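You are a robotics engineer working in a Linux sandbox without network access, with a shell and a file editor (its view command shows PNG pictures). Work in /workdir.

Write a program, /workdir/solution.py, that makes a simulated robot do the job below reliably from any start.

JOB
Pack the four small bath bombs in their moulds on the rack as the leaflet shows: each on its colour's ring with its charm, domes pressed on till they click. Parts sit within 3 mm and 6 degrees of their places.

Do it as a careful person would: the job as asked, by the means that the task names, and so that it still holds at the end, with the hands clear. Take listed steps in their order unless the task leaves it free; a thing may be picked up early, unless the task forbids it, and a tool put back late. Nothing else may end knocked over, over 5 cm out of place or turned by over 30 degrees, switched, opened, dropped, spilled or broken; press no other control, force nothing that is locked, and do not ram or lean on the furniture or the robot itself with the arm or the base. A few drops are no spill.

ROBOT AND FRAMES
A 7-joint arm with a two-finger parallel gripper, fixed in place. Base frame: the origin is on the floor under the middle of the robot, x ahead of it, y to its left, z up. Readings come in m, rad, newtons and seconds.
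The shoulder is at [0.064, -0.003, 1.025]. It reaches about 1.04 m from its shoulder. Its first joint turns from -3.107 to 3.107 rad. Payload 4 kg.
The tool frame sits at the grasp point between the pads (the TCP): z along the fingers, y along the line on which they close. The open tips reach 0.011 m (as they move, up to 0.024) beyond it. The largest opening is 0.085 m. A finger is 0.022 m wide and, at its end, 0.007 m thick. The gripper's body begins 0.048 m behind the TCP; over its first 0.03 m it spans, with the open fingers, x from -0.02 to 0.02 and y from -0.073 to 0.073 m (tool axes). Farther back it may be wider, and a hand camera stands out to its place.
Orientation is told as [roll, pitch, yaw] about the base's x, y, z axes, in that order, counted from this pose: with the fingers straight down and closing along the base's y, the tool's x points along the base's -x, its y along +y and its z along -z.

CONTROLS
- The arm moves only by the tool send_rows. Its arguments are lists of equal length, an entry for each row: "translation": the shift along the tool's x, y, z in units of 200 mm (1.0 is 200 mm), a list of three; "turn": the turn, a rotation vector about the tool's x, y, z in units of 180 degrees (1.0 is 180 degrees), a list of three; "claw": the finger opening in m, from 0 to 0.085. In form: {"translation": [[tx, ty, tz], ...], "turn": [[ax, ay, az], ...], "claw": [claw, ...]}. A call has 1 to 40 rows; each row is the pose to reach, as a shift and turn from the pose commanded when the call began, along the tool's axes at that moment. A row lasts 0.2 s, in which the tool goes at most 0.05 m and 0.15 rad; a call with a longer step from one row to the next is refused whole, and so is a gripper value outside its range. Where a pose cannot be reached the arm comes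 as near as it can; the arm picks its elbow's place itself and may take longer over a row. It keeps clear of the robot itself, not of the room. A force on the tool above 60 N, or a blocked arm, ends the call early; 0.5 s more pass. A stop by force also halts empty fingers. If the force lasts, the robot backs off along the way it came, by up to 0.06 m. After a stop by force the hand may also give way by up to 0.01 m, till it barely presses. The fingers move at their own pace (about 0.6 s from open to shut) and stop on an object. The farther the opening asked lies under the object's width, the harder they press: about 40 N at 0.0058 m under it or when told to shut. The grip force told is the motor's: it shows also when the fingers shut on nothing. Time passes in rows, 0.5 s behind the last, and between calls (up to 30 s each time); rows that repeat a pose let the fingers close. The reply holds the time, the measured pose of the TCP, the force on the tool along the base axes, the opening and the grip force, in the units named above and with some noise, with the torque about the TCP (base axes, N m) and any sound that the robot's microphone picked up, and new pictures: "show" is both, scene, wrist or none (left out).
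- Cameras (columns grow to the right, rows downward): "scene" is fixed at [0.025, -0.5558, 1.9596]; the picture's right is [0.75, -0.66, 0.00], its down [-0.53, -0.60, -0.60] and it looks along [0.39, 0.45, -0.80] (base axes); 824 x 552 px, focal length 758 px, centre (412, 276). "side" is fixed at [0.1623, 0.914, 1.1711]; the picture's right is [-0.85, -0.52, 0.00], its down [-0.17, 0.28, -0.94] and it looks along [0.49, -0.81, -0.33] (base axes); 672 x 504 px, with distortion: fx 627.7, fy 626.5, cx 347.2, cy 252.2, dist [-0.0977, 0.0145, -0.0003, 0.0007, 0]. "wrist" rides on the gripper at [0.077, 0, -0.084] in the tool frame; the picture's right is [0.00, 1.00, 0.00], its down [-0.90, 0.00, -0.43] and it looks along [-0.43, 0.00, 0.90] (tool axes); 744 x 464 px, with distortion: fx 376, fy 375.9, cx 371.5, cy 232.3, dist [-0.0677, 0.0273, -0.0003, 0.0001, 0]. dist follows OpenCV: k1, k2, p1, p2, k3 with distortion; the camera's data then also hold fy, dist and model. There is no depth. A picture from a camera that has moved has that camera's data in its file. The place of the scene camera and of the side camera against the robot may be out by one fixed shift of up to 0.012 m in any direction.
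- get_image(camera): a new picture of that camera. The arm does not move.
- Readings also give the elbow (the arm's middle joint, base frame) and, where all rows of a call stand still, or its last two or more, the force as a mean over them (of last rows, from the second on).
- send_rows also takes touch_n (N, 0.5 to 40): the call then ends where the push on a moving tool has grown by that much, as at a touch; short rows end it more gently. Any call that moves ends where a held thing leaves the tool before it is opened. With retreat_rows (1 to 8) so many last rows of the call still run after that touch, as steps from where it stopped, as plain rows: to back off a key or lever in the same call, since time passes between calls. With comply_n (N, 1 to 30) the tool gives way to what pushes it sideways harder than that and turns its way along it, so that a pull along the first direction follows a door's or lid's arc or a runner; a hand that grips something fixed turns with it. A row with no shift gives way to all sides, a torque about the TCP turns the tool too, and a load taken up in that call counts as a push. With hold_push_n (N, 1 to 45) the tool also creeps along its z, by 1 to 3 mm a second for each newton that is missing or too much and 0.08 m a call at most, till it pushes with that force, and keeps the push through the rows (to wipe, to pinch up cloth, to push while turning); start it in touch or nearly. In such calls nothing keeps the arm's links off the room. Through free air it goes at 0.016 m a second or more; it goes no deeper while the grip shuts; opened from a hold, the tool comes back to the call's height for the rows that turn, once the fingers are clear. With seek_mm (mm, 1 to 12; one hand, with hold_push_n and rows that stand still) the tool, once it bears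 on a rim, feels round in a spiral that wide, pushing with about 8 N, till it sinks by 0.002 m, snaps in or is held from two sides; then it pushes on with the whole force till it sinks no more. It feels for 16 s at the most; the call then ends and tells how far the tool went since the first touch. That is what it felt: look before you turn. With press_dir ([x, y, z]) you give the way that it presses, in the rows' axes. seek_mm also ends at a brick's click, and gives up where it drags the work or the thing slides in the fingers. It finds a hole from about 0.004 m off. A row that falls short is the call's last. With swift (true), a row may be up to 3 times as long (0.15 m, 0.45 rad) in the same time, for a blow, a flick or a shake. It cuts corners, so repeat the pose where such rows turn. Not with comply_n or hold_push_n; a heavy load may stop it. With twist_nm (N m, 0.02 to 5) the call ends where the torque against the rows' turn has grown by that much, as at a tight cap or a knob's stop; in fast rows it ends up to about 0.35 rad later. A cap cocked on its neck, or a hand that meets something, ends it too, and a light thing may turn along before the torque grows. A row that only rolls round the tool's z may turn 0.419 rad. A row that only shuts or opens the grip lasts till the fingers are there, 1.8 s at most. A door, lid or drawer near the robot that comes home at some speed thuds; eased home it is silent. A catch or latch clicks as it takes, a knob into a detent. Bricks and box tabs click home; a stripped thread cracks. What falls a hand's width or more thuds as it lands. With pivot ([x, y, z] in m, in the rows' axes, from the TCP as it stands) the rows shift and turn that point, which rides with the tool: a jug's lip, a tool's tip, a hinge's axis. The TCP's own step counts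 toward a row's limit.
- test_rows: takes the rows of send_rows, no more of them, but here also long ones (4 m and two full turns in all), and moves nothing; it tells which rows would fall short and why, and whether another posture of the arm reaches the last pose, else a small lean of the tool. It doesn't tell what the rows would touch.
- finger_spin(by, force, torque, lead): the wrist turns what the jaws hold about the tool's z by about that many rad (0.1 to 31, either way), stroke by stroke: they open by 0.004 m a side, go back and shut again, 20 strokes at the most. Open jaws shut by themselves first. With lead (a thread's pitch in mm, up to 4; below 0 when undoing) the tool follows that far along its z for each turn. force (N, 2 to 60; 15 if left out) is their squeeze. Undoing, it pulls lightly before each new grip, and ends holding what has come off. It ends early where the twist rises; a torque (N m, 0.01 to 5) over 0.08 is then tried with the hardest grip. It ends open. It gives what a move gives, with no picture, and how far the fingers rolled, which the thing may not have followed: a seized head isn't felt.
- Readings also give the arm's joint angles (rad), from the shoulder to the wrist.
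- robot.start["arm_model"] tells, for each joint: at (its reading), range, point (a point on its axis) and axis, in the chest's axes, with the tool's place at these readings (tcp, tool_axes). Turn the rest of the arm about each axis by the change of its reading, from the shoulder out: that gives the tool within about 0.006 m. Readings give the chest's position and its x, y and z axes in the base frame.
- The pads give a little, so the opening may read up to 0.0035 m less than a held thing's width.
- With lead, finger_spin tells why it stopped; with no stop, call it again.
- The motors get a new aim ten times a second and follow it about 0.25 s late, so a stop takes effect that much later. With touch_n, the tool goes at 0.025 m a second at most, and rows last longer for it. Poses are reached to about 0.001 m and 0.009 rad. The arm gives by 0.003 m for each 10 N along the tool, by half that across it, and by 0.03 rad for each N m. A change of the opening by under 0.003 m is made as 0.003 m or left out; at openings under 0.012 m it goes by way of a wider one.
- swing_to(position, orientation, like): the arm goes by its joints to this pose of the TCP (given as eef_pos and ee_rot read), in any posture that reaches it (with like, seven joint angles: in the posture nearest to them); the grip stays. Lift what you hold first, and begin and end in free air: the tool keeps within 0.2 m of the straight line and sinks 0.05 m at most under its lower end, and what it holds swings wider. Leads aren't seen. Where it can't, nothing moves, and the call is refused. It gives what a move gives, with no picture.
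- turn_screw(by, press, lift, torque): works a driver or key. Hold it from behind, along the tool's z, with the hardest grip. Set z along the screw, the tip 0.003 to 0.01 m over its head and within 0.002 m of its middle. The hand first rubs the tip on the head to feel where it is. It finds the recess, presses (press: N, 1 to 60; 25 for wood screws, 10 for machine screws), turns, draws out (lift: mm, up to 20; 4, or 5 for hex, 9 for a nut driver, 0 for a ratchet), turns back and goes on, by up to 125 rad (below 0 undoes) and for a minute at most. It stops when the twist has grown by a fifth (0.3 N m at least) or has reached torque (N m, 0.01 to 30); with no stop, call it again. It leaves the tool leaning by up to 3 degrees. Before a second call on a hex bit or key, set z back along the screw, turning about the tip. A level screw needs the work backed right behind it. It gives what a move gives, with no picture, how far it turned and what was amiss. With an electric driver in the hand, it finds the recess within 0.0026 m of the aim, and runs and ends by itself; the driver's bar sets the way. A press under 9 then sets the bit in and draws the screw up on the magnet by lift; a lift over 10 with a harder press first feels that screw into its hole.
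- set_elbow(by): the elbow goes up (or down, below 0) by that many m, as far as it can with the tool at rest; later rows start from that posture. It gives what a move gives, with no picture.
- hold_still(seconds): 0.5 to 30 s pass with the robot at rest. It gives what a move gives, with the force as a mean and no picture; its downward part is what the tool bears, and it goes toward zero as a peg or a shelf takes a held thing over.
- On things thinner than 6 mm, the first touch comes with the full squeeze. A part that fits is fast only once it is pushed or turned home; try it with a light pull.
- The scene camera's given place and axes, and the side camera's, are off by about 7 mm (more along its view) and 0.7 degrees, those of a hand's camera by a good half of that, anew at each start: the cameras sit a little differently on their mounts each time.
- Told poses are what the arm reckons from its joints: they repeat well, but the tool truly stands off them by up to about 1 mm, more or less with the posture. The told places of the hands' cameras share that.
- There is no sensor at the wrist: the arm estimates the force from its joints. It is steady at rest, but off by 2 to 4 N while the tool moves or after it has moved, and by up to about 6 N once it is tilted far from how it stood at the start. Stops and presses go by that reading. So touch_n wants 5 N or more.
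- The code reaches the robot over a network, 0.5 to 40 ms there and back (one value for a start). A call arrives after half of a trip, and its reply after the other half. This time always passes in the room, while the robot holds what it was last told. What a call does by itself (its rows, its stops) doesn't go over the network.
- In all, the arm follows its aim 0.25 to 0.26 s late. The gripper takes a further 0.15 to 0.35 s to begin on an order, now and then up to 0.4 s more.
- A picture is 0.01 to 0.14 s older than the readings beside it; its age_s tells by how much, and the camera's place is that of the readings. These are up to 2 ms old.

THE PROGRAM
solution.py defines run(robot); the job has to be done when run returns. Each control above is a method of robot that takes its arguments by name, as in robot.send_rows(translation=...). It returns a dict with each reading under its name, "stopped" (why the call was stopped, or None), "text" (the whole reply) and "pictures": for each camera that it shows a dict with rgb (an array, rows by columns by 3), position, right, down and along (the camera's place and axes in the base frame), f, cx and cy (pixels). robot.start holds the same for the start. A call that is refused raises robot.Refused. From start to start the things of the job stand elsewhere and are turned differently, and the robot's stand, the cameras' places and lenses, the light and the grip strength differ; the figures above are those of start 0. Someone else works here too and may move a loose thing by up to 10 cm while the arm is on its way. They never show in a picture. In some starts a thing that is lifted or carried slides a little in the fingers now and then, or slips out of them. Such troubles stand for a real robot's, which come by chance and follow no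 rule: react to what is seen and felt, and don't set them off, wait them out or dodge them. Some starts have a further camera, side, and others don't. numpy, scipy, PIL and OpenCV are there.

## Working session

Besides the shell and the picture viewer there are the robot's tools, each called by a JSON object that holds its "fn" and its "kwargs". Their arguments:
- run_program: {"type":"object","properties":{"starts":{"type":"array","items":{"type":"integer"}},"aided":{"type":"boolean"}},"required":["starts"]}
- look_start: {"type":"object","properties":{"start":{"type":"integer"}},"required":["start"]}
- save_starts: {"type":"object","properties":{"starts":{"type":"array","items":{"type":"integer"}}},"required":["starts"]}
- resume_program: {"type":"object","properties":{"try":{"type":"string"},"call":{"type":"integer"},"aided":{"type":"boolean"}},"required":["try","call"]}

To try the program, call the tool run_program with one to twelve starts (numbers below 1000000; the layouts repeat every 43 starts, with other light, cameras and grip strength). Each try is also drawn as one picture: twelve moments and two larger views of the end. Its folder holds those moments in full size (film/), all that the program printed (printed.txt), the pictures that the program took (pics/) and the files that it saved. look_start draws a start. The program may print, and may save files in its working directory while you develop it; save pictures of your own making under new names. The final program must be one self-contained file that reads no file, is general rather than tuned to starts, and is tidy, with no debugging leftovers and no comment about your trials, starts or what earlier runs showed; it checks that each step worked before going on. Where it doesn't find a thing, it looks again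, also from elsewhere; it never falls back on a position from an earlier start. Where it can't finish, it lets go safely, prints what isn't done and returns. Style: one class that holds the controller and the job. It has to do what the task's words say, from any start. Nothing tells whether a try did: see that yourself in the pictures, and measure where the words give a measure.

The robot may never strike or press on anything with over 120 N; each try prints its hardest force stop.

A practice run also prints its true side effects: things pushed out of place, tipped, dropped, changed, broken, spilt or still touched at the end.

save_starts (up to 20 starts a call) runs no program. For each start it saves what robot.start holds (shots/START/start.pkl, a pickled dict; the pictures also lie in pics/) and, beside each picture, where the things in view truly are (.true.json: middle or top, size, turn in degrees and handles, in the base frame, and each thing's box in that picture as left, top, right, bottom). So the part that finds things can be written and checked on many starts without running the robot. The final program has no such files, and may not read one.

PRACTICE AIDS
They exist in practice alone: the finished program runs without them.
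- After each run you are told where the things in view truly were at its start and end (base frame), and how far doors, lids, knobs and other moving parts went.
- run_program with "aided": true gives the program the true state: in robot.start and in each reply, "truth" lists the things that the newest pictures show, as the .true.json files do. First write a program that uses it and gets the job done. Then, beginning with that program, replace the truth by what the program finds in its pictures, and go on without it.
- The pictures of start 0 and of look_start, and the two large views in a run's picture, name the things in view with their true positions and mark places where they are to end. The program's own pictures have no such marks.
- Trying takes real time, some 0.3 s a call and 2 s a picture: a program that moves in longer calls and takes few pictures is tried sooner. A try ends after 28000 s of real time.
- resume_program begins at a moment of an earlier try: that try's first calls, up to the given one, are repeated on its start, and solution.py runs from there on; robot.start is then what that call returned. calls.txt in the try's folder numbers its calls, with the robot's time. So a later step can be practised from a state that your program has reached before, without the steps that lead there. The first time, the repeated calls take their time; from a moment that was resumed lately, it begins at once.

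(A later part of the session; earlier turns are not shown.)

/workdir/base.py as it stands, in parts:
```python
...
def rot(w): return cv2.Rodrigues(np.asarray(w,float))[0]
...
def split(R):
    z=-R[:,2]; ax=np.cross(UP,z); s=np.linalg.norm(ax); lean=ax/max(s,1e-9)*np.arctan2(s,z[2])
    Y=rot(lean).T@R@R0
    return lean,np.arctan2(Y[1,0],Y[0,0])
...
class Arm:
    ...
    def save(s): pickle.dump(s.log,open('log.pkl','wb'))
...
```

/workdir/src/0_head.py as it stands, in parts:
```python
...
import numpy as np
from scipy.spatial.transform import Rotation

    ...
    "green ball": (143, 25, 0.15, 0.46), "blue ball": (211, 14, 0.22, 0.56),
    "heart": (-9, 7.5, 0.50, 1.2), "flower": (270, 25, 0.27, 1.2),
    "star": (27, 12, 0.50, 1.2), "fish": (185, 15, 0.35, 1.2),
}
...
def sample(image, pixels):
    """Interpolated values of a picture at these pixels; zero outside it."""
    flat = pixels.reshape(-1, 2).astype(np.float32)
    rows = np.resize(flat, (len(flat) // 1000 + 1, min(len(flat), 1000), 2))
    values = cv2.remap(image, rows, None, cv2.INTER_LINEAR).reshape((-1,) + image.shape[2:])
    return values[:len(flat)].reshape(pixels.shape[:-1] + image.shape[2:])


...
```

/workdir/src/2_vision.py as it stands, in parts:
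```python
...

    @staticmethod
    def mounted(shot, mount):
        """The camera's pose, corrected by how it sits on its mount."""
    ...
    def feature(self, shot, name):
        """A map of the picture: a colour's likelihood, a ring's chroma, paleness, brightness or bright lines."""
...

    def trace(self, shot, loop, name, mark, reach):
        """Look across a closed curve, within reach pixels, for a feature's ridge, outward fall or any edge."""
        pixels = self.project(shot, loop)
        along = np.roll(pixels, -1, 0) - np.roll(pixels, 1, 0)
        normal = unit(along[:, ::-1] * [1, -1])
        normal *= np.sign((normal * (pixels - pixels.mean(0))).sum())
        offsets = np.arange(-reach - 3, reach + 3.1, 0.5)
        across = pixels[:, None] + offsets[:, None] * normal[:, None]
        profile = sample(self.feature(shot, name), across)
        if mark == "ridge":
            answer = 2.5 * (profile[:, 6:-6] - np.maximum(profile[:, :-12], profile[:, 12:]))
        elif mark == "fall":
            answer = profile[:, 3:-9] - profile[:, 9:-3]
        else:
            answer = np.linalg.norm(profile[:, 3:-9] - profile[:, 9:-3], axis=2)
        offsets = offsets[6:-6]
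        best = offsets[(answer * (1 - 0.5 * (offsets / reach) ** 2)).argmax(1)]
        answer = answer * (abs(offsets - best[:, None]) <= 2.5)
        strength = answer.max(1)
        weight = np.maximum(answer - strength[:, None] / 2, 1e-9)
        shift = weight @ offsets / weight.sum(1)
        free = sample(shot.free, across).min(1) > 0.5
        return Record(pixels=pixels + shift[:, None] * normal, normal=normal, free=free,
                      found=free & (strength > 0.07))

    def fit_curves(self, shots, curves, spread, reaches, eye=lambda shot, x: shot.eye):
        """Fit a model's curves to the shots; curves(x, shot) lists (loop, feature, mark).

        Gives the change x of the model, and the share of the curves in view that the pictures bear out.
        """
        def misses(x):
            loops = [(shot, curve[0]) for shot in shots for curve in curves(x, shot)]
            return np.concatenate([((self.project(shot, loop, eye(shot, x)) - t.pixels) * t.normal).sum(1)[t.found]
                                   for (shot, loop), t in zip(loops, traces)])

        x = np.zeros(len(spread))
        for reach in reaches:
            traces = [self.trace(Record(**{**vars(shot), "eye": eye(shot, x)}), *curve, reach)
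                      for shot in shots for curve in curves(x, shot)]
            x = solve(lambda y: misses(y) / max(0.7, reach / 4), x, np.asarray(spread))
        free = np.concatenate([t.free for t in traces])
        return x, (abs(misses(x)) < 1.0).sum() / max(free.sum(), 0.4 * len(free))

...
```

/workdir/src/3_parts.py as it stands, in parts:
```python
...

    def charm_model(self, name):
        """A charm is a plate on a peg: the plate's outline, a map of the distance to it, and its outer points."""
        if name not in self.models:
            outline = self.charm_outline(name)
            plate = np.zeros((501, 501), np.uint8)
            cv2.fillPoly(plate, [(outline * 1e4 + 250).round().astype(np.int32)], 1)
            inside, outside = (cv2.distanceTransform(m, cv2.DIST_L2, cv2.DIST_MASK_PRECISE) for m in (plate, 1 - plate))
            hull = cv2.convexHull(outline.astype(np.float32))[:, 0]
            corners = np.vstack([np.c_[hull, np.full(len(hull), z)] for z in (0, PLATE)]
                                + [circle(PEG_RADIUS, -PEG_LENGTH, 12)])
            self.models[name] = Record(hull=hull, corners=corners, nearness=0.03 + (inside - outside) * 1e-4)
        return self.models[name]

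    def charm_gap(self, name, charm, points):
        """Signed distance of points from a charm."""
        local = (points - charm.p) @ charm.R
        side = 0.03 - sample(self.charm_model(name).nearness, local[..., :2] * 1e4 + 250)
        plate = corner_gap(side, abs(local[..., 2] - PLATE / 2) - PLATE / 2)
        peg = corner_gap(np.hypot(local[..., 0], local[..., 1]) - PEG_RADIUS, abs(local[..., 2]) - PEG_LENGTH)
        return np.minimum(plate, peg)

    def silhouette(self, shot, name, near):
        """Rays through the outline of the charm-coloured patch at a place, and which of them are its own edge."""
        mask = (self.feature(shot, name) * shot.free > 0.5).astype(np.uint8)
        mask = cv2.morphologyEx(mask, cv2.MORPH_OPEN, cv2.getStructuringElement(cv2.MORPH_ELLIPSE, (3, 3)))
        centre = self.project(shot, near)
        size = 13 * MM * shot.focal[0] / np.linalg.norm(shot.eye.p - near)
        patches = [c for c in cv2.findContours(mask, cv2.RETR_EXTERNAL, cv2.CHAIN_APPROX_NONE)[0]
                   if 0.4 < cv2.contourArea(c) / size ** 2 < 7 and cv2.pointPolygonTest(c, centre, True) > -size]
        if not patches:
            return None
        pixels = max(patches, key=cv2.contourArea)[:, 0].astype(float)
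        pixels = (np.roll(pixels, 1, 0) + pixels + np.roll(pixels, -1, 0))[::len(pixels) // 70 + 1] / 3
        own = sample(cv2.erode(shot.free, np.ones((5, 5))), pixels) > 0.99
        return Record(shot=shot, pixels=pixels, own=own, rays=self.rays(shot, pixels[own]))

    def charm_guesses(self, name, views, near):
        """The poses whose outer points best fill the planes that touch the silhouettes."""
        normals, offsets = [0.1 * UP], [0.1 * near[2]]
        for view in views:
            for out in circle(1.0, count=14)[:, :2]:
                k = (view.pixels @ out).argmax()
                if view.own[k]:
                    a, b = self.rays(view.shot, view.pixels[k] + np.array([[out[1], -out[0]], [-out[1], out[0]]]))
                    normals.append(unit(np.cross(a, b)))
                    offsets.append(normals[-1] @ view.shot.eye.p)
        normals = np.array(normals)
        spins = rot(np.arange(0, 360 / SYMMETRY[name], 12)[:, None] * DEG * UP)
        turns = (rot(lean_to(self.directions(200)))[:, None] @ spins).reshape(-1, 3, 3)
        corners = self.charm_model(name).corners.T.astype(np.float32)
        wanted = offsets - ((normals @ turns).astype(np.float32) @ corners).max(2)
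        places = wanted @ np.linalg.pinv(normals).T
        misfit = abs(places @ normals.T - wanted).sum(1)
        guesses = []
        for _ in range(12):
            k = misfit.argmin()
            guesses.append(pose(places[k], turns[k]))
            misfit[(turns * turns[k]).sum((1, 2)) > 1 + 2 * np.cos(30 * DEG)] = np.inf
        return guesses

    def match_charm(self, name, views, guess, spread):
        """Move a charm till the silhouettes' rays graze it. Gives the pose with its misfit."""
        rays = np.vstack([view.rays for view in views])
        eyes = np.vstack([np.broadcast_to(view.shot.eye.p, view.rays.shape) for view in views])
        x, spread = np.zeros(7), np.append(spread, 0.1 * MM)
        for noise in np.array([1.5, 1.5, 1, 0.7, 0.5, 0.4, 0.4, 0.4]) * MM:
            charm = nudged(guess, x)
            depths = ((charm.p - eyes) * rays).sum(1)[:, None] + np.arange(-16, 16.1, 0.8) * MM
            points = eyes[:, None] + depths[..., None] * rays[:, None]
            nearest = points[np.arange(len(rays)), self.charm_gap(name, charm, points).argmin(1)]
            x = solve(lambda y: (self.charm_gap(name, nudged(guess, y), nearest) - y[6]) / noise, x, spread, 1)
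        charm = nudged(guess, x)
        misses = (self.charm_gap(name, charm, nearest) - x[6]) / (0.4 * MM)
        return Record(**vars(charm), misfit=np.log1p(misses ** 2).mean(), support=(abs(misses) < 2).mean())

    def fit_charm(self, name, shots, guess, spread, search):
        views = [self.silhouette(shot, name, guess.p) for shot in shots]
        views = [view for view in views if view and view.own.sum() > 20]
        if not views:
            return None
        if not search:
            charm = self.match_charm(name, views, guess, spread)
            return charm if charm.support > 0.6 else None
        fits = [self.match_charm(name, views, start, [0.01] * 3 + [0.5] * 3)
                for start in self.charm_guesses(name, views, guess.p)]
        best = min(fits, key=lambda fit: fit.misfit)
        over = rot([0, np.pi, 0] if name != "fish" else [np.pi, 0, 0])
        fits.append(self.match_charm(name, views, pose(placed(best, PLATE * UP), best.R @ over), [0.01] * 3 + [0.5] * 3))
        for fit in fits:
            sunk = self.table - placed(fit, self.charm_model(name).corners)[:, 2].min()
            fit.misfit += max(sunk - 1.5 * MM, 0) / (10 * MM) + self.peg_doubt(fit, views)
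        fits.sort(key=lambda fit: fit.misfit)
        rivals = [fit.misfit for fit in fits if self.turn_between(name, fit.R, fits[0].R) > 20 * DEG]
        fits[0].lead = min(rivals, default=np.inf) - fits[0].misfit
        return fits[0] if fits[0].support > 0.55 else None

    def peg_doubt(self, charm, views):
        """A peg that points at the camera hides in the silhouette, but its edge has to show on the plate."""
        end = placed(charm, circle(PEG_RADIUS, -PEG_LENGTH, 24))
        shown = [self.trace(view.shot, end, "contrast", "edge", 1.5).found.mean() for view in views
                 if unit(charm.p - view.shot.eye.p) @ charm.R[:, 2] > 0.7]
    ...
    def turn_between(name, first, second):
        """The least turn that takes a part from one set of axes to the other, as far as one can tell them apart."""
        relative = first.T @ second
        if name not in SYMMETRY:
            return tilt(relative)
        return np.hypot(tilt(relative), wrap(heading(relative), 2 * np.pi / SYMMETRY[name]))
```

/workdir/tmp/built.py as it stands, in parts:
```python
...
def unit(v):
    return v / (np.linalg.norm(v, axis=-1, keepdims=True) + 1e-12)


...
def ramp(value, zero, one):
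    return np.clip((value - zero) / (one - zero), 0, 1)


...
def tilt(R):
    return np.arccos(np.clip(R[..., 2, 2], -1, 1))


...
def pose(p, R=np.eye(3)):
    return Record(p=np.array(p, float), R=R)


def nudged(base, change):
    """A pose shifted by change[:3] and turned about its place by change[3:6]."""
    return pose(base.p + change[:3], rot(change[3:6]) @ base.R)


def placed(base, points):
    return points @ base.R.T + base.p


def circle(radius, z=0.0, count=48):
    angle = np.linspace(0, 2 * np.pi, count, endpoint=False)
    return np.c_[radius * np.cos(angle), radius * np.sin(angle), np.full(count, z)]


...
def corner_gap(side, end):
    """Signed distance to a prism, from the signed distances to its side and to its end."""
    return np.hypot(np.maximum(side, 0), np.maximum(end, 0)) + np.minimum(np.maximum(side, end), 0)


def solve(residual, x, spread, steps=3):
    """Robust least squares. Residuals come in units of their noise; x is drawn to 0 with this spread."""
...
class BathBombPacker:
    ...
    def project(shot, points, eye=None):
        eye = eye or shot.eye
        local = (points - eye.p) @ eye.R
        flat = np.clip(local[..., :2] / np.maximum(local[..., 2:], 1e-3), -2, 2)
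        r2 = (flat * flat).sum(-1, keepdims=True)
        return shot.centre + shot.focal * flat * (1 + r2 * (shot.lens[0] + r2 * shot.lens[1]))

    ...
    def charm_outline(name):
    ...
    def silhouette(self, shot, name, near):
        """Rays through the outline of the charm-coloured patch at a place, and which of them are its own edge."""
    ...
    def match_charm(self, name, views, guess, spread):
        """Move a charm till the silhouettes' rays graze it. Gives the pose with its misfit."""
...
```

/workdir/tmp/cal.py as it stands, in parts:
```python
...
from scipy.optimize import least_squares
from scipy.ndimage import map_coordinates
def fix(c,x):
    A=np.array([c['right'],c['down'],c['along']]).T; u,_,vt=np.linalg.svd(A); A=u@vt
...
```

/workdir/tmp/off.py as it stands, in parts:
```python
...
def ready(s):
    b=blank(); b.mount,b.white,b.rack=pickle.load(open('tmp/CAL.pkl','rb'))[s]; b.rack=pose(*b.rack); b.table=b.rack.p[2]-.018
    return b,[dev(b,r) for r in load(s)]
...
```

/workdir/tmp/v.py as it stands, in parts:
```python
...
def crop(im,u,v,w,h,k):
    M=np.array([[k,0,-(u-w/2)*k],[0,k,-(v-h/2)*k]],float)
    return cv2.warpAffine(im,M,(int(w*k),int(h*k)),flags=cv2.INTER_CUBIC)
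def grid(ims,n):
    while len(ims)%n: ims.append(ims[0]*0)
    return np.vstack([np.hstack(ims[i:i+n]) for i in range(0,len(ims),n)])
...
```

View /workdir/tmp/a.png

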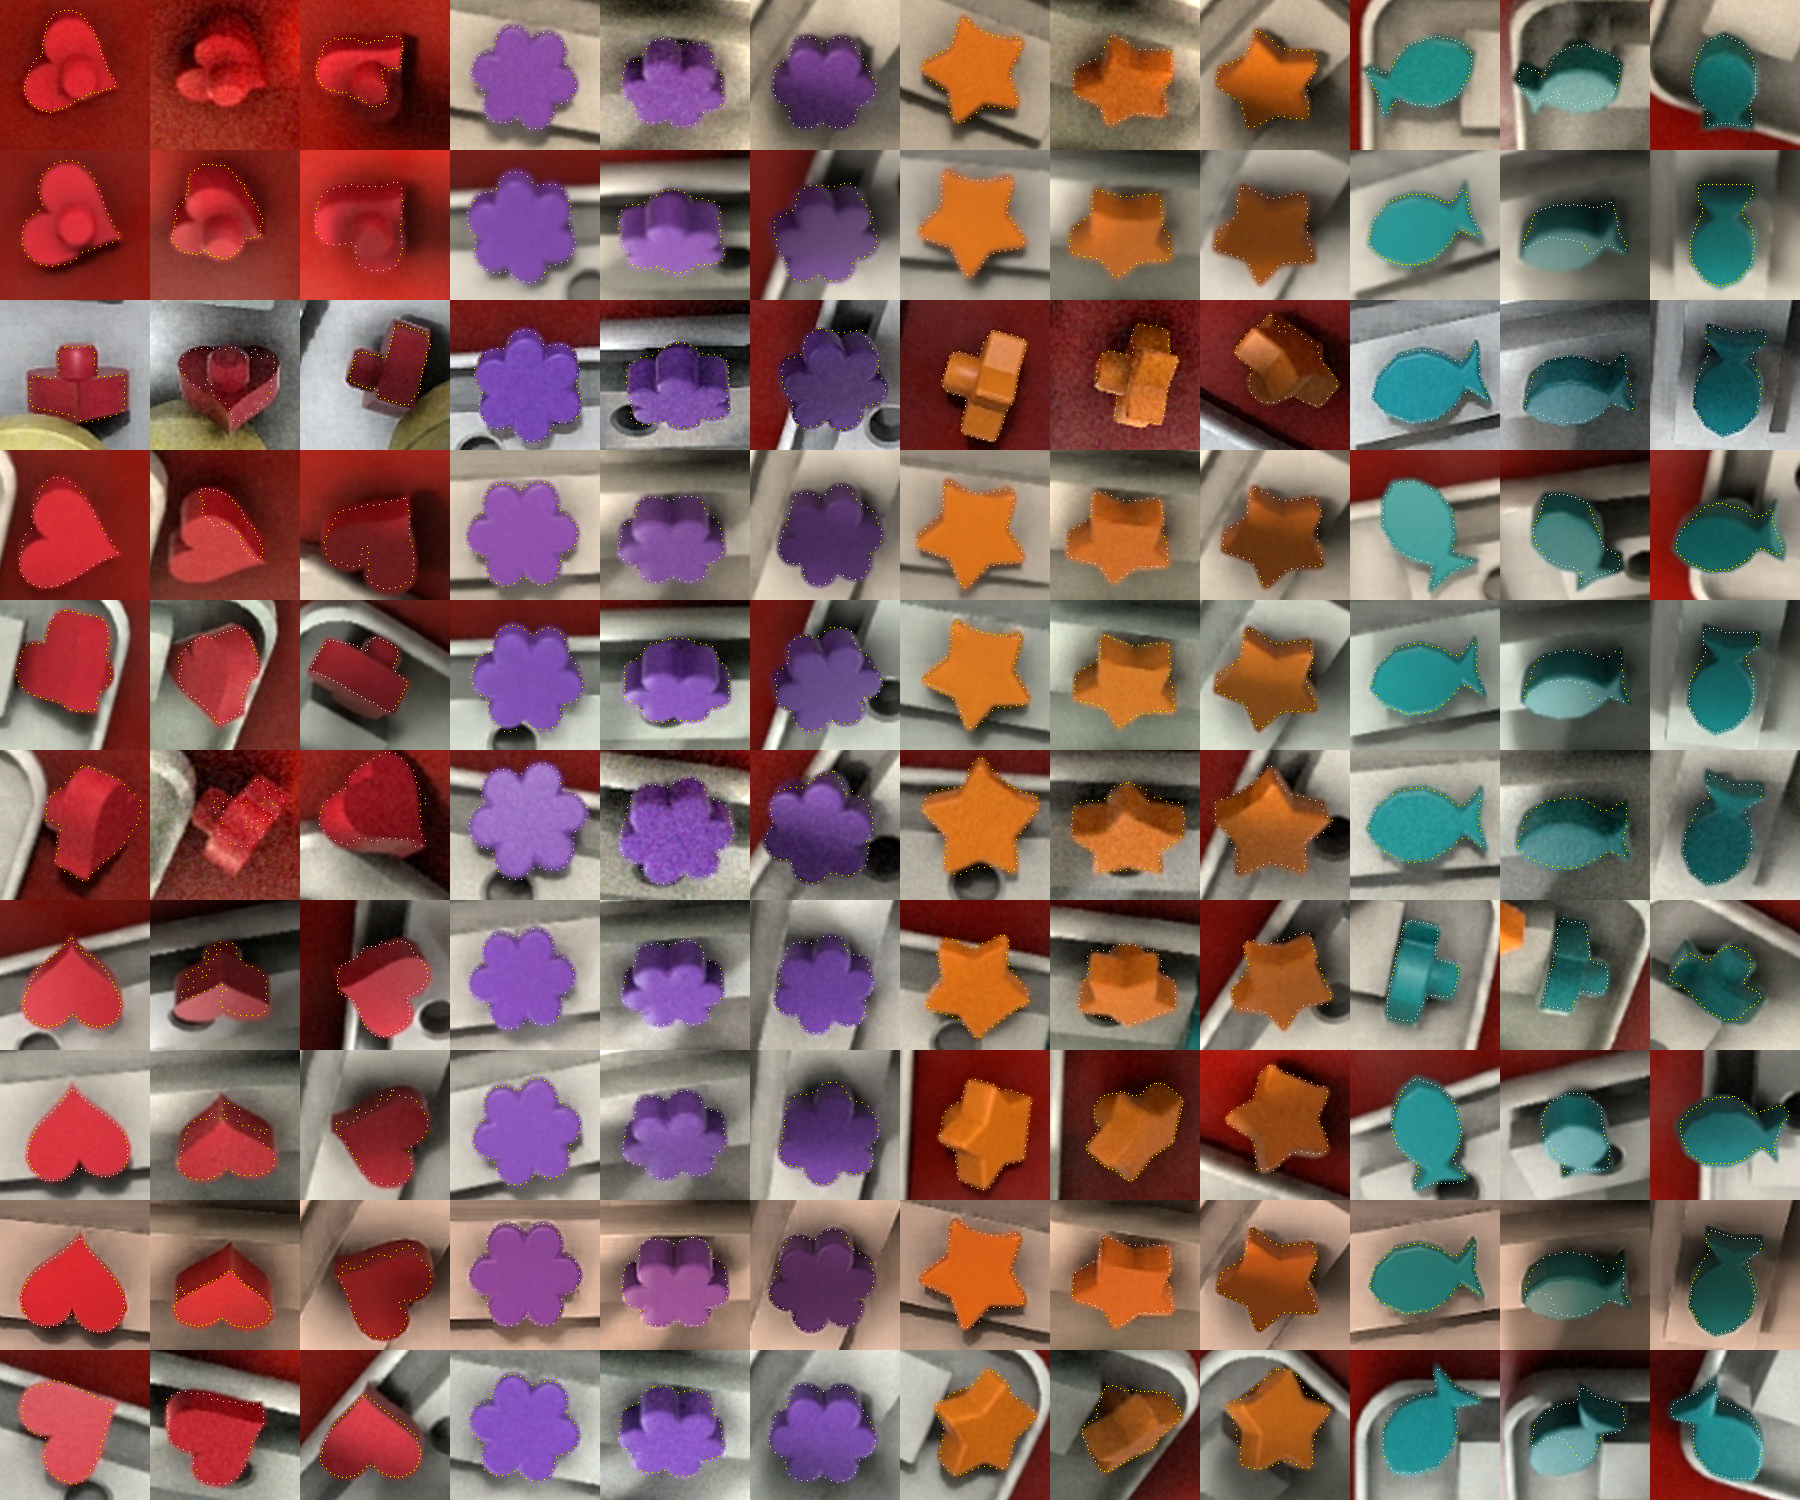

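```bash
cd /workdir && python - <<'EOF'
v=open('src/3_parts.py').read()
v=v.replace('np.cross(a, b)','np.cross(b, a)')
v=v.replace('''side = 0.03 - sample(self.charm_model(name).nearness, local[..., :2] * 1e4 + 250)''','''cells = np.moveaxis(local[..., 1::-1], -1, 0) * 1e4 + 250
        side = map_coordinates(self.charm_model(name).gaps, cells, order=1, mode="nearest")''').replace('nearness=0.03 + (inside - outside) * 1e-4','gaps=(outside - inside).astype(float) * 1e-4')
open('src/3_parts.py','w').write(v)
h=open('src/0_head.py').read()
h=h.replace('from scipy.spatial','from scipy.ndimage import map_coordinates\nfrom scipy.spatial').replace('"fish": (185, 15, 0.35, 1.2)','"fish": (185, 15, 0.24, 1.2)').replace('"heart": (-9, 7.5, 0.50, 1.2)','"heart": (-10, 9, 0.47, 1.2)').replace('"star": (27, 12, 0.50, 1.2)','"star": (27, 12, 0.45, 1.2)')
open('src/0_head.py','w').write(h)
EOF
python -m tmp.t5 012
```

```text
 5 | heart NONE | fl [ 0  0 -1] t1/0 y-1 m0.33 l0.05 | st [-2 -1  8] t179/0 y-36 m0.44 l0.01 | fi [ 1  0 -2] t20/10 y-2 m0.62 l0.07 0.2
13 | he [-1 -1  1] t179/180 y-0 m0.38 l0.72 | fl [ 0 -1 -1] t6/12 y2 m0.61 l0.08 | st [-2 -1  8] t177/0 y-35 m0.55 l0.09 | fi [ 0 -1  7] t173/0 y0 m0.49 l0.04 0.2
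18 | he [ 3  0 -3] t92/90 y2 m0.97 l0.30 | fl [ 2  1 -1] t6/12 y-1 m0.47 l0.14 | st [0 1 0] t92/90 y34 m0.57 l0.74 | fi [1 1 8] t176/0 y-1 m0.37 l0.11 0.2
41 | he [ 3 -1  6] t175/0 y180 m1.24 l0.04 | fl [1 0 0] t7/0 y2 m0.41 l0.06 | st [ 1 -1 -1] t1/0 y-0 m0.38 l0.08 | fi [ 2 -1  0] t16/9 y2 m0.42 l0.00 0.2
42 | he [-1  1 -1] t52/50 y1 m0.90 l0.26 | fl [ 0  0 -1] t14/12 y-0 m0.62 l0.13 | st [-1  0 -1] t2/0 y-1 m0.50 l0.04 | fi [0 0 7] t176/0 y1 m0.51 l0.02 0.2
17 | he [-2  1 -2] t60/62 y6 m1.54 l0.05 | fl [-2  1  8] t170/11 y1 m0.51 l0.01 | st [-2  1 -1] t3/6 y-1 m0.74 l0.02 | fi [-1  0  8] t176/0 y-0 m0.40 l0.12 0.2
29 | he [ 0 -1  0] t23/14 y-1 m0.89 l0.02 | fl [0 0 0] t6/0 y0 m0.37 l0.07 | st [ 1  1 -1] t10/11 y2 m0.76 l0.22 | fi [0 0 0] t85/90 y-1 m0.82 l0.50 0.2
39 | he [ 1 -1  9] t172/0 y-178 m0.74 l0.02 | fl [ 1  0 -1] t0/0 y-1 m0.45 l0.06 | st [ 0  1 -1] t42/43 y-8 m0.62 l0.33 | fi [ 1  0 -2] t4/11 y3 m0.60 l0.06 0.2
14 | he [0 0 2] t21/0 y-1 m0.88 l0.14 | fl [-1  0  0] t2/0 y0 m0.26 l0.13 | st [-1  0 -1] t2/0 y-0 m0.40 l0.12 | fi [ 0 -1  8] t173/0 y-0 m0.46 l0.08 0.2
11 | he [-2 -1  7] t165/12 y-180 m0.63 l0.08 | fl [ 0 -1 -1] t2/0 y1 m0.44 l0.12 | st [-1 -1 -1] t42/40 y-6 m0.70 l0.32 | fi [ 0 -1 -1] t5/0 y1 m0.68 l0.03 0.2
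```

View /workdir/tmp/a.png

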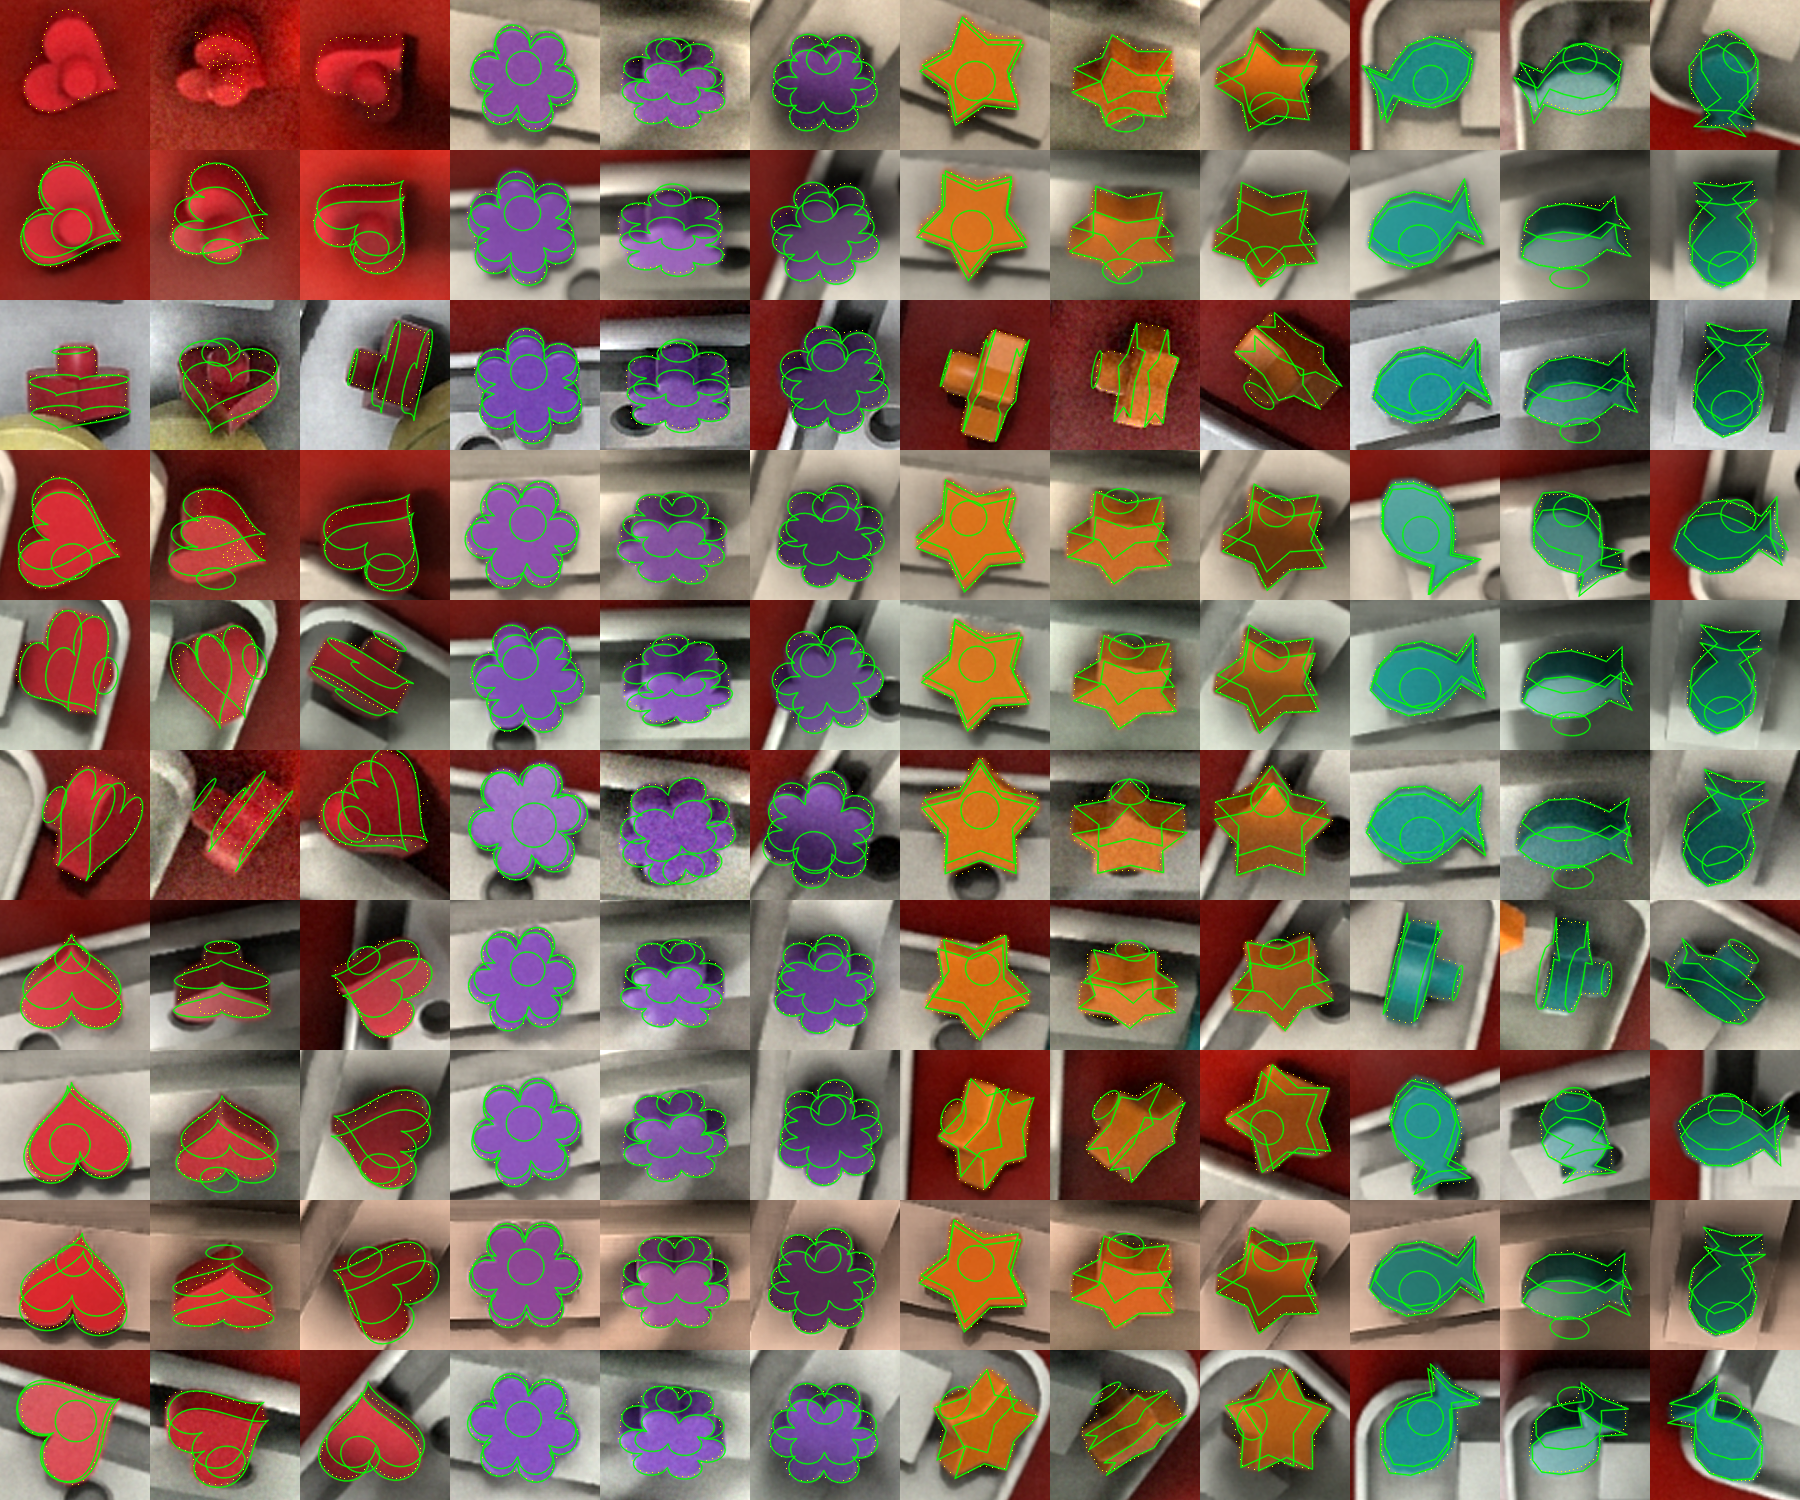

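```bash
cd /workdir && cat > tmp/t6.py <<'EOF'
from tmp.off import *
np.set_printoptions(suppress=True,linewidth=200,precision=1)
# top-face views of charms that sit upright, with the model drawn
rows=[]
for s,ks in ((14,(12,15,18,21)),(42,(None,None,18,21)),(39,(12,15,None,None)),(18,(None,None,None,21)),(41,(12,15,18,None))):
    b,S=ready(s); ims=[]
    for k in ks:
        if k is None: continue
        sh=S[k]; n=sh.tag; t=[t for t in sh.truth if n in t['name']][0]
        g=pose(t['centre'],rot(UP*t['yaw']*DEG)); f=b.match_charm(n,[b.silhouette(sh,n,g.p)],g,[.003,.003,1e-5,1e-5,1e-5,.1])
        a=(np.arange(340)-170)*1e-4; P=np.stack([*np.meshgrid(a,-a),np.full((340,340),PLATE)],-1)
        uv=b.project(sh,placed(f,P)).astype('float32'); im=cv2.remap(sh.raw,uv,None,cv2.INTER_CUBIC); im=np.clip(im*(240/np.percentile(im,99)),0,255).astype('uint8')
        for p in b.charm_outline(n): cv2.circle(im,(int(170+p[0]*1e4),int(170-p[1]*1e4)),1,(0,255,0),-1)
        cv2.circle(im,(170,170),2,(255,255,255),-1); rows.append((n,im))
rows.sort(key=lambda r:r[0]); save('tmp/a.png',grid([r[1] for r in rows],3))
EOF
python -m tmp.t6
```

```text
(no output)
```

View /workdir/tmp/a.png

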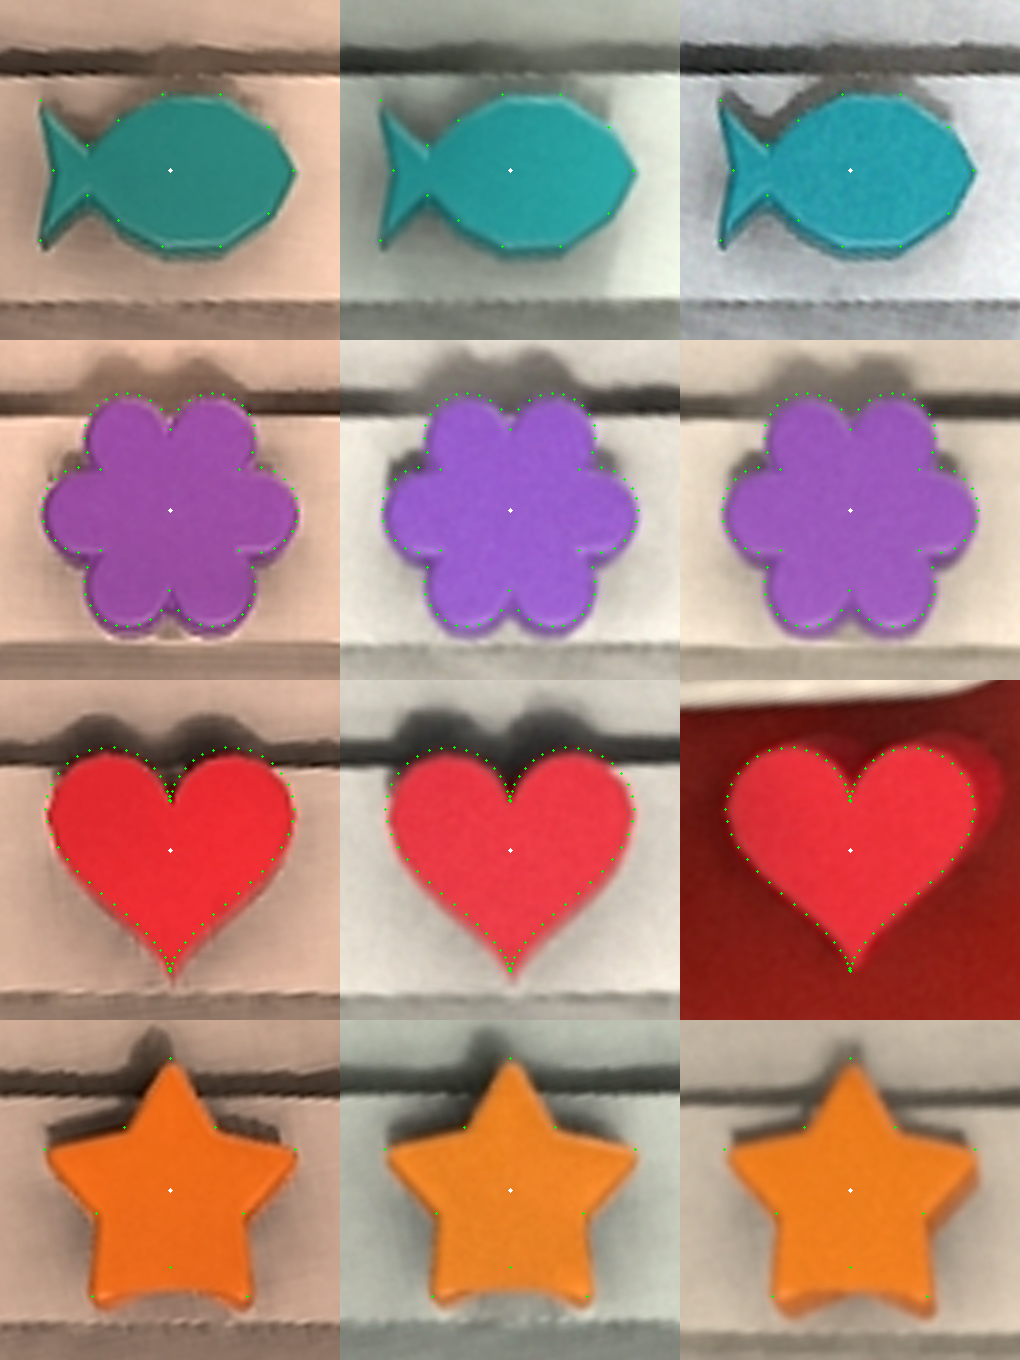

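```bash
cd /workdir && python - <<'EOF'
v=open('src/2_vision.py').read()
v=v.replace('''    def trace(self, shot, loop, name, mark, reach):''','''    def trace(self, shot, reach, loop, name, mark, shown=True):''')
v=v.replace('''free = sample(shot.free, across).min(1) > 0.5''','''free = shown & (sample(shot.free, across).min(1) > 0.5)''')
v=v.replace('''*curve, reach)''','''reach, *curve)''')
v=v.replace('''normal=normal, free=free,
                      found=''','''normal=normal, free=free,
                      strength=strength, found=''')
open('src/2_vision.py','w').write(v)
v=open('src/3_parts.py').read()
a=v.index('    def charm_model('); b=v.index('    def silhouette(')
v=v[:a]+'''    def charm_model(self, name):
        """A charm is a plate on a peg: the plate's two edges, a map of the distance to it, and its outer points."""
        if name not in self.models:
            plate = np.zeros((501, 501), np.uint8)
            cv2.fillPoly(plate, [(self.charm_outline(name) * 1e4 + 250).round().astype(np.int32)], 255)
            plate = (cv2.GaussianBlur(plate, (0, 0), 5) > 120).astype(np.uint8)
            inside, outside = (cv2.distanceTransform(m, cv2.DIST_L2, cv2.DIST_MASK_PRECISE) for m in (plate, 1 - plate))
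            outline = (cv2.findContours(plate, cv2.RETR_EXTERNAL, cv2.CHAIN_APPROX_NONE)[0][0][::10, 0] - 250) * 1e-4
            edges = [np.c_[outline, np.full(len(outline), z)] for z in (0.3 * MM, PLATE - 0.3 * MM)]
            hull = cv2.convexHull(outline.astype(np.float32), returnPoints=False).ravel()
            self.models[name] = Record(edges=edges, gaps=(outside - inside).astype(float) * 1e-4, corners=np.vstack(
                [edges[0][hull], edges[1][hull], circle(PEG_RADIUS - 0.5 * MM, -PEG_LENGTH, 12)]))
        return self.models[name]

    def charm_gaps(self, name, charm, points):
        """Signed distances of points from a charm's plate and from its peg."""
        local = (points - charm.p) @ charm.R
        cells = np.moveaxis(local[..., 1::-1], -1, 0) * 1e4 + 250
        side = map_coordinates(self.charm_model(name).gaps, cells, order=1, mode="nearest")
        plate = corner_gap(side + 0.5 * MM, abs(local[..., 2] - PLATE / 2) - PLATE / 2 + 0.5 * MM) - 0.5 * MM
        side = np.hypot(local[..., 0], local[..., 1]) - PEG_RADIUS
        return np.stack([plate, corner_gap(side + MM, abs(local[..., 2]) - PEG_LENGTH + MM) - MM])

'''+v[b:]
a=v.index('    def match_charm('); b=v.index('    @staticmethod\n    def turn_between(')
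v=v[:a]+'''    def match_charm(self, name, views, guess, spread):
        """Move a charm till the silhouettes' rays graze it; a peg that points down may be hidden in a hole."""
        def misses(x):
            return self.charm_gaps(name, nudged(guess, x), nearest)[piece, every] - x[6]

        rays = np.vstack([view.rays for view in views])
        eyes = np.vstack([np.broadcast_to(view.shot.eye.p, view.rays.shape) for view in views])
        every, x, spread = np.arange(len(rays)), np.zeros(7), np.append(spread, 0.1 * MM)
        for noise in np.array([1.5, 1.5, 1, 0.7, 0.5, 0.4, 0.4, 0.4]) * MM:
            charm = nudged(guess, x)
            depths = ((charm.p - eyes) * rays).sum(1)[:, None] + np.arange(-16, 16.1, 0.8) * MM
            points = eyes[:, None] + depths[..., None] * rays[:, None]
            gaps = self.charm_gaps(name, charm, points)
            plate, peg = gaps.min(2)
            piece = ((peg < plate) & ((abs(peg) < abs(plate)) | (tilt(charm.R) > 30 * DEG))).astype(int)
            nearest = points[every, gaps[piece, every].argmin(1)]
            x = solve(lambda y: misses(y) / noise, x, spread, 1)
        off = abs(misses(x)) / (0.4 * MM)
        return Record(**vars(nudged(guess, x)), misfit=np.log1p(off ** 2).mean(), support=(off < 2).mean())

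    def sharpen_charm(self, name, views, charm, spread):
        """Fit the plate's edges that face the camera to the edges in the pictures."""
        def in_sight(shot, edge):
            points = placed(charm, edge)
            way = points[:, None] + unit(shot.eye.p - points)[:, None] * np.arange(2, 20, 1.5)[:, None] * MM
            return self.charm_gaps(name, charm, way).min((0, 2)) > -0.1 * MM

        edges = {id(view.shot.raw): [(edge, in_sight(view.shot, edge)) for edge in self.charm_model(name).edges]
                 for view in views}
        x, _ = self.fit_curves(
            [view.shot for view in views],
            lambda x, shot: [(placed(nudged(charm, x), edge), "contrast", "edge", shown)
                             for edge, shown in edges[id(shot.raw)]], spread, (2.5, 2, 1.5, 1.5))
        return Record(**{**vars(charm), **vars(nudged(charm, x))})

    def fit_charm(self, name, shots, guess, spread, search):
        views = [self.silhouette(shot, name, guess.p) for shot in shots]
        views = [view for view in views if view and view.own.sum() > 20]
        if not views:
            return None
        starts = [guess]
        if search:
            starts, spread = self.charm_guesses(name, views, guess.p), [0.01] * 3 + [0.5] * 3
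        fits = [self.match_charm(name, views, start, spread) for start in starts]
        if search:
            best = min(fits, key=lambda fit: fit.misfit)
            over = rot([np.pi, 0, 0] if name == "fish" else [0, np.pi, 0])
            fits.append(self.match_charm(name, views, pose(placed(best, PLATE * UP), best.R @ over), spread))
            for fit in fits:
                sunk = self.table - placed(fit, self.charm_model(name).corners)[:, 2].min()
                fit.misfit += max(sunk - 1.5 * MM, 0) / (10 * MM) + self.peg_doubt(name, fit, views)
        best = min(fits, key=lambda fit: fit.misfit)
        best.lead = min((fit.misfit - best.misfit for fit in fits
                         if self.turn_between(name, fit.R, best.R) > 25 * DEG), default=1.0)
        return self.sharpen_charm(name, views, best, spread) if best.support > 0.5 else None

    def peg_doubt(self, name, charm, views):
        """A peg that points up must have the charm's colour, and its edge has to show against the plate."""
        if tilt(charm.R) < 110 * DEG:
            return 0.0
        end = placed(charm, circle(PEG_RADIUS - 0.3 * MM, -PEG_LENGTH, 24))
        core = placed(charm, circle(PEG_RADIUS - 1.5 * MM, -PEG_LENGTH, 12))
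        colour = np.mean([sample(self.feature(v.shot, name), self.project(v.shot, core)).mean() for v in views])
        facing = max(views, key=lambda v: unit(charm.p - v.shot.eye.p) @ charm.R[:, 2]).shot
        edge = np.median(self.trace(facing, 1.5, end, "contrast", "edge").strength)
        return 0.5 * (1 - colour) + 0.4 * ramp(edge, 0.12, 0.05) - 0.1

'''+v[b:]
open('src/3_parts.py','w').write(v)
EOF
python -m tmp.t5 012; python -m tmp.t5 02
```

```text
 5 | he [-1 -1  1] t179/180 y-0 m2.18 l0.26 | fl [ 0  0 -1] t1/0 y-0 m0.34 l0.40 | st [-2  0  0] t2/0 y0 m0.38 l0.46 | fi [ 0  0 -1] t9/10 y-3 m0.61 l0.15 0.3
13 | he [-1 -1  2] t178/180 y1 m0.51 l0.56 | fl [-1 -1  0] t11/12 y2 m0.60 l0.52 | st [-2 -1  0] t2/0 y0 m0.43 l0.48 | fi [-1 -1  0] t2/0 y-0 m0.43 l0.38 0.3
18 | he [ 1  0 -1] t89/90 y0 m1.11 l0.45 | fl [1 1 0] t12/12 y-0 m0.50 l0.53 | st [ 1  1 -1] t90/90 y-35 m0.64 l0.71 | fi [1 0 0] t2/0 y-1 m0.31 l0.48 0.3
41 | he [ 2 -1  0] t1/0 y0 m1.26 l0.35 | fl [ 1 -1  0] t1/0 y-0 m0.39 l0.37 | st [ 1 -1  0] t2/0 y0 m0.38 l0.43 | fi [ 0 -1  0] t9/9 y-0 m0.37 l0.18 0.3
42 | he [-1  0  0] t47/50 y-5 m0.86 l0.41 | fl [-1  1  0] t12/12 y1 m0.53 l0.56 | st [-2  1  0] t2/0 y0 m0.45 l0.45 | fi [-1  0  0] t2/0 y-1 m0.44 l0.42 0.2
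17 | heart NONE | fl [-1  0  0] t11/11 y1 m0.53 l0.26 | st [-2  1  0] t5/6 y-0 m0.73 l0.45 | fi [-1  0  0] t1/0 y-1 m0.37 l0.31 0.3
29 | he [ 0 -1  0] t13/14 y-1 m0.87 l0.41 | fl [ 0 -1  0] t1/0 y-0 m0.33 l0.42 | st [0 1 0] t11/11 y2 m0.73 l0.52 | fi [0 1 1] t94/90 y1 m0.76 l0.44 0.3
39 | he [1 0 0] t3/0 y0 m0.66 l0.24 | fl [ 1  0 -1] t1/0 y-0 m0.46 l0.40 | st [ 1  1 -1] t39/43 y-5 m0.61 l0.83 | fi [0 1 0] t9/11 y1 m0.64 l0.40 0.2
14 | he [1 0 1] t5/0 y1 m0.69 l0.41 | fl [-1  0  0] t1/0 y-1 m0.27 l0.38 | st [-1  0  0] t2/0 y-0 m0.38 l0.46 | fi [-1  0  0] t2/0 y-1 m0.58 l0.28 0.2
11 | he [ 0 -1 -1] t12/12 y-0 m0.69 l0.14 | fl [ 0 -1 -1] t1/0 y0 m0.48 l0.38 | st [-1 -1 -1] t40/40 y-4 m0.73 l0.74 | fi [-1  0  0] t2/0 y-0 m0.56 l0.48 0.3
 5 | he [-1 -1  2] t178/180 y-0 m0.87 l0.56 | fl [ 0  0 -1] t2/0 y-0 m0.30 l0.30 | st [-2  0  0] t2/0 y0 m0.40 l0.08 | fi [-1  0  7] t172/10 y-2 m0.48 l0.09 0.3
13 | he [-1 -1  2] t178/180 y1 m0.31 l0.57 | fl [-1 -1  0] t12/12 y1 m0.46 l0.32 | st [-2  0  0] t3/0 y0 m0.46 l0.31 | fi [-1 -1  0] t2/0 y-0 m0.27 l0.31 0.2
18 | he [0 1 1] t84/90 y161 m0.93 l0.27 | fl [ 1  1 -1] t12/12 y-1 m0.41 l0.31 | st [ 1  1 -1] t91/90 y-35 m0.73 l0.60 | fi [1 0 0] t4/0 y-1 m0.37 l0.18 0.2
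41 | he [ 2 -1  0] t2/0 y-0 m0.50 l0.33 | fl [ 1 -1 -1] t2/0 y0 m0.33 l0.29 | st [ 1 -1 -1] t4/0 y1 m0.29 l0.38 | fi [ 1 -1  0] t12/9 y1 m0.36 l0.33 0.2
42 | he [-1  1  0] t46/50 y-4 m0.86 l0.45 | fl [-1  1  0] t12/12 y1 m0.51 l0.30 | st [-2  1  0] t2/0 y0 m0.42 l0.37 | fi [0 0 0] t4/0 y-1 m0.28 l0.30 0.2
17 | he [-2  1  1] t64/62 y-4 m1.07 l0.18 | fl [-1  0 -1] t14/11 y0 m0.50 l0.13 | st [-3  1  0] t6/6 y-1 m0.64 l0.31 | fi [-1  0  0] t1/0 y-0 m0.31 l0.16 0.2
29 | he [ 0 -1  0] t14/14 y-1 m0.62 l0.23 | fl [0 0 0] t3/0 y-0 m0.33 l0.28 | st [0 1 0] t11/11 y2 m0.64 l0.37 | fi [0 0 0] t84/90 y4 m0.60 l0.20 0.2
39 | he [2 0 0] t4/0 y1 m0.56 l0.16 | fl [1 0 0] t3/0 y0 m0.30 l0.32 | st [1 1 0] t41/43 y-5 m0.62 l0.52 | fi [0 1 0] t9/11 y1 m0.40 l0.27 0.2
14 | he [2 0 0] t7/0 y0 m0.55 l0.10 | fl [-1  0 -1] t2/0 y-0 m0.28 l0.29 | st [-1  0 -1] t2/0 y-0 m0.38 l0.16 | fi [-1  0  0] t1/0 y-1 m0.36 l0.24 0.2
11 | he [-1  1  4] t24/12 y3 m0.73 l0.25 | fl [0 0 0] t2/0 y0 m0.34 l0.30 | st [-1 -1  0] t39/40 y-3 m0.59 l0.35 | fi [-1  0  0] t2/0 y-0 m0.29 l0.30 0.2
```

```bash
cd /workdir && cat > tmp/t7.py <<'EOF'
from tmp.off import *
rows=[]
for s in ST:
    b,S=ready(s); ims=[]
    for sh in S[12:15]:
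        t=[t for t in sh.truth if 'heart' in t['name']][0]; u,v=b.project(sh,np.array(t['centre']))
        im=crop(sh.raw,u,v,90,90,1.5); mx=np.percentile(im,99); im=np.clip(im*(240/mx),0,255).astype('uint8')
        h,sa,va=cv2.split(crop(b.feature(sh,'hsv').copy(),u,v,90,90,1)); 
        rgb=crop(b.feature(sh,'rgb'),u,v,90,90,1.5); R,G,B=cv2.split(rgb); hh=60*(G-B)/(R-np.minimum(G,B)+1e-3)
        hm=cv2.applyColorMap(np.clip((hh+10)/20*255,0,255).astype('uint8'),cv2.COLORMAP_JET)[...,::-1]
        f=crop(b.feature(sh,'heart'),u,v,90,90,1.5)
        ims+= [im,hm,np.repeat(np.clip(f*255,0,255).astype('uint8')[...,None],3,2)]
    rows.append(np.hstack(ims))
save('tmp/a.png',np.vstack(rows))
EOF
python -m tmp.t7
```

```text
(no output)
```

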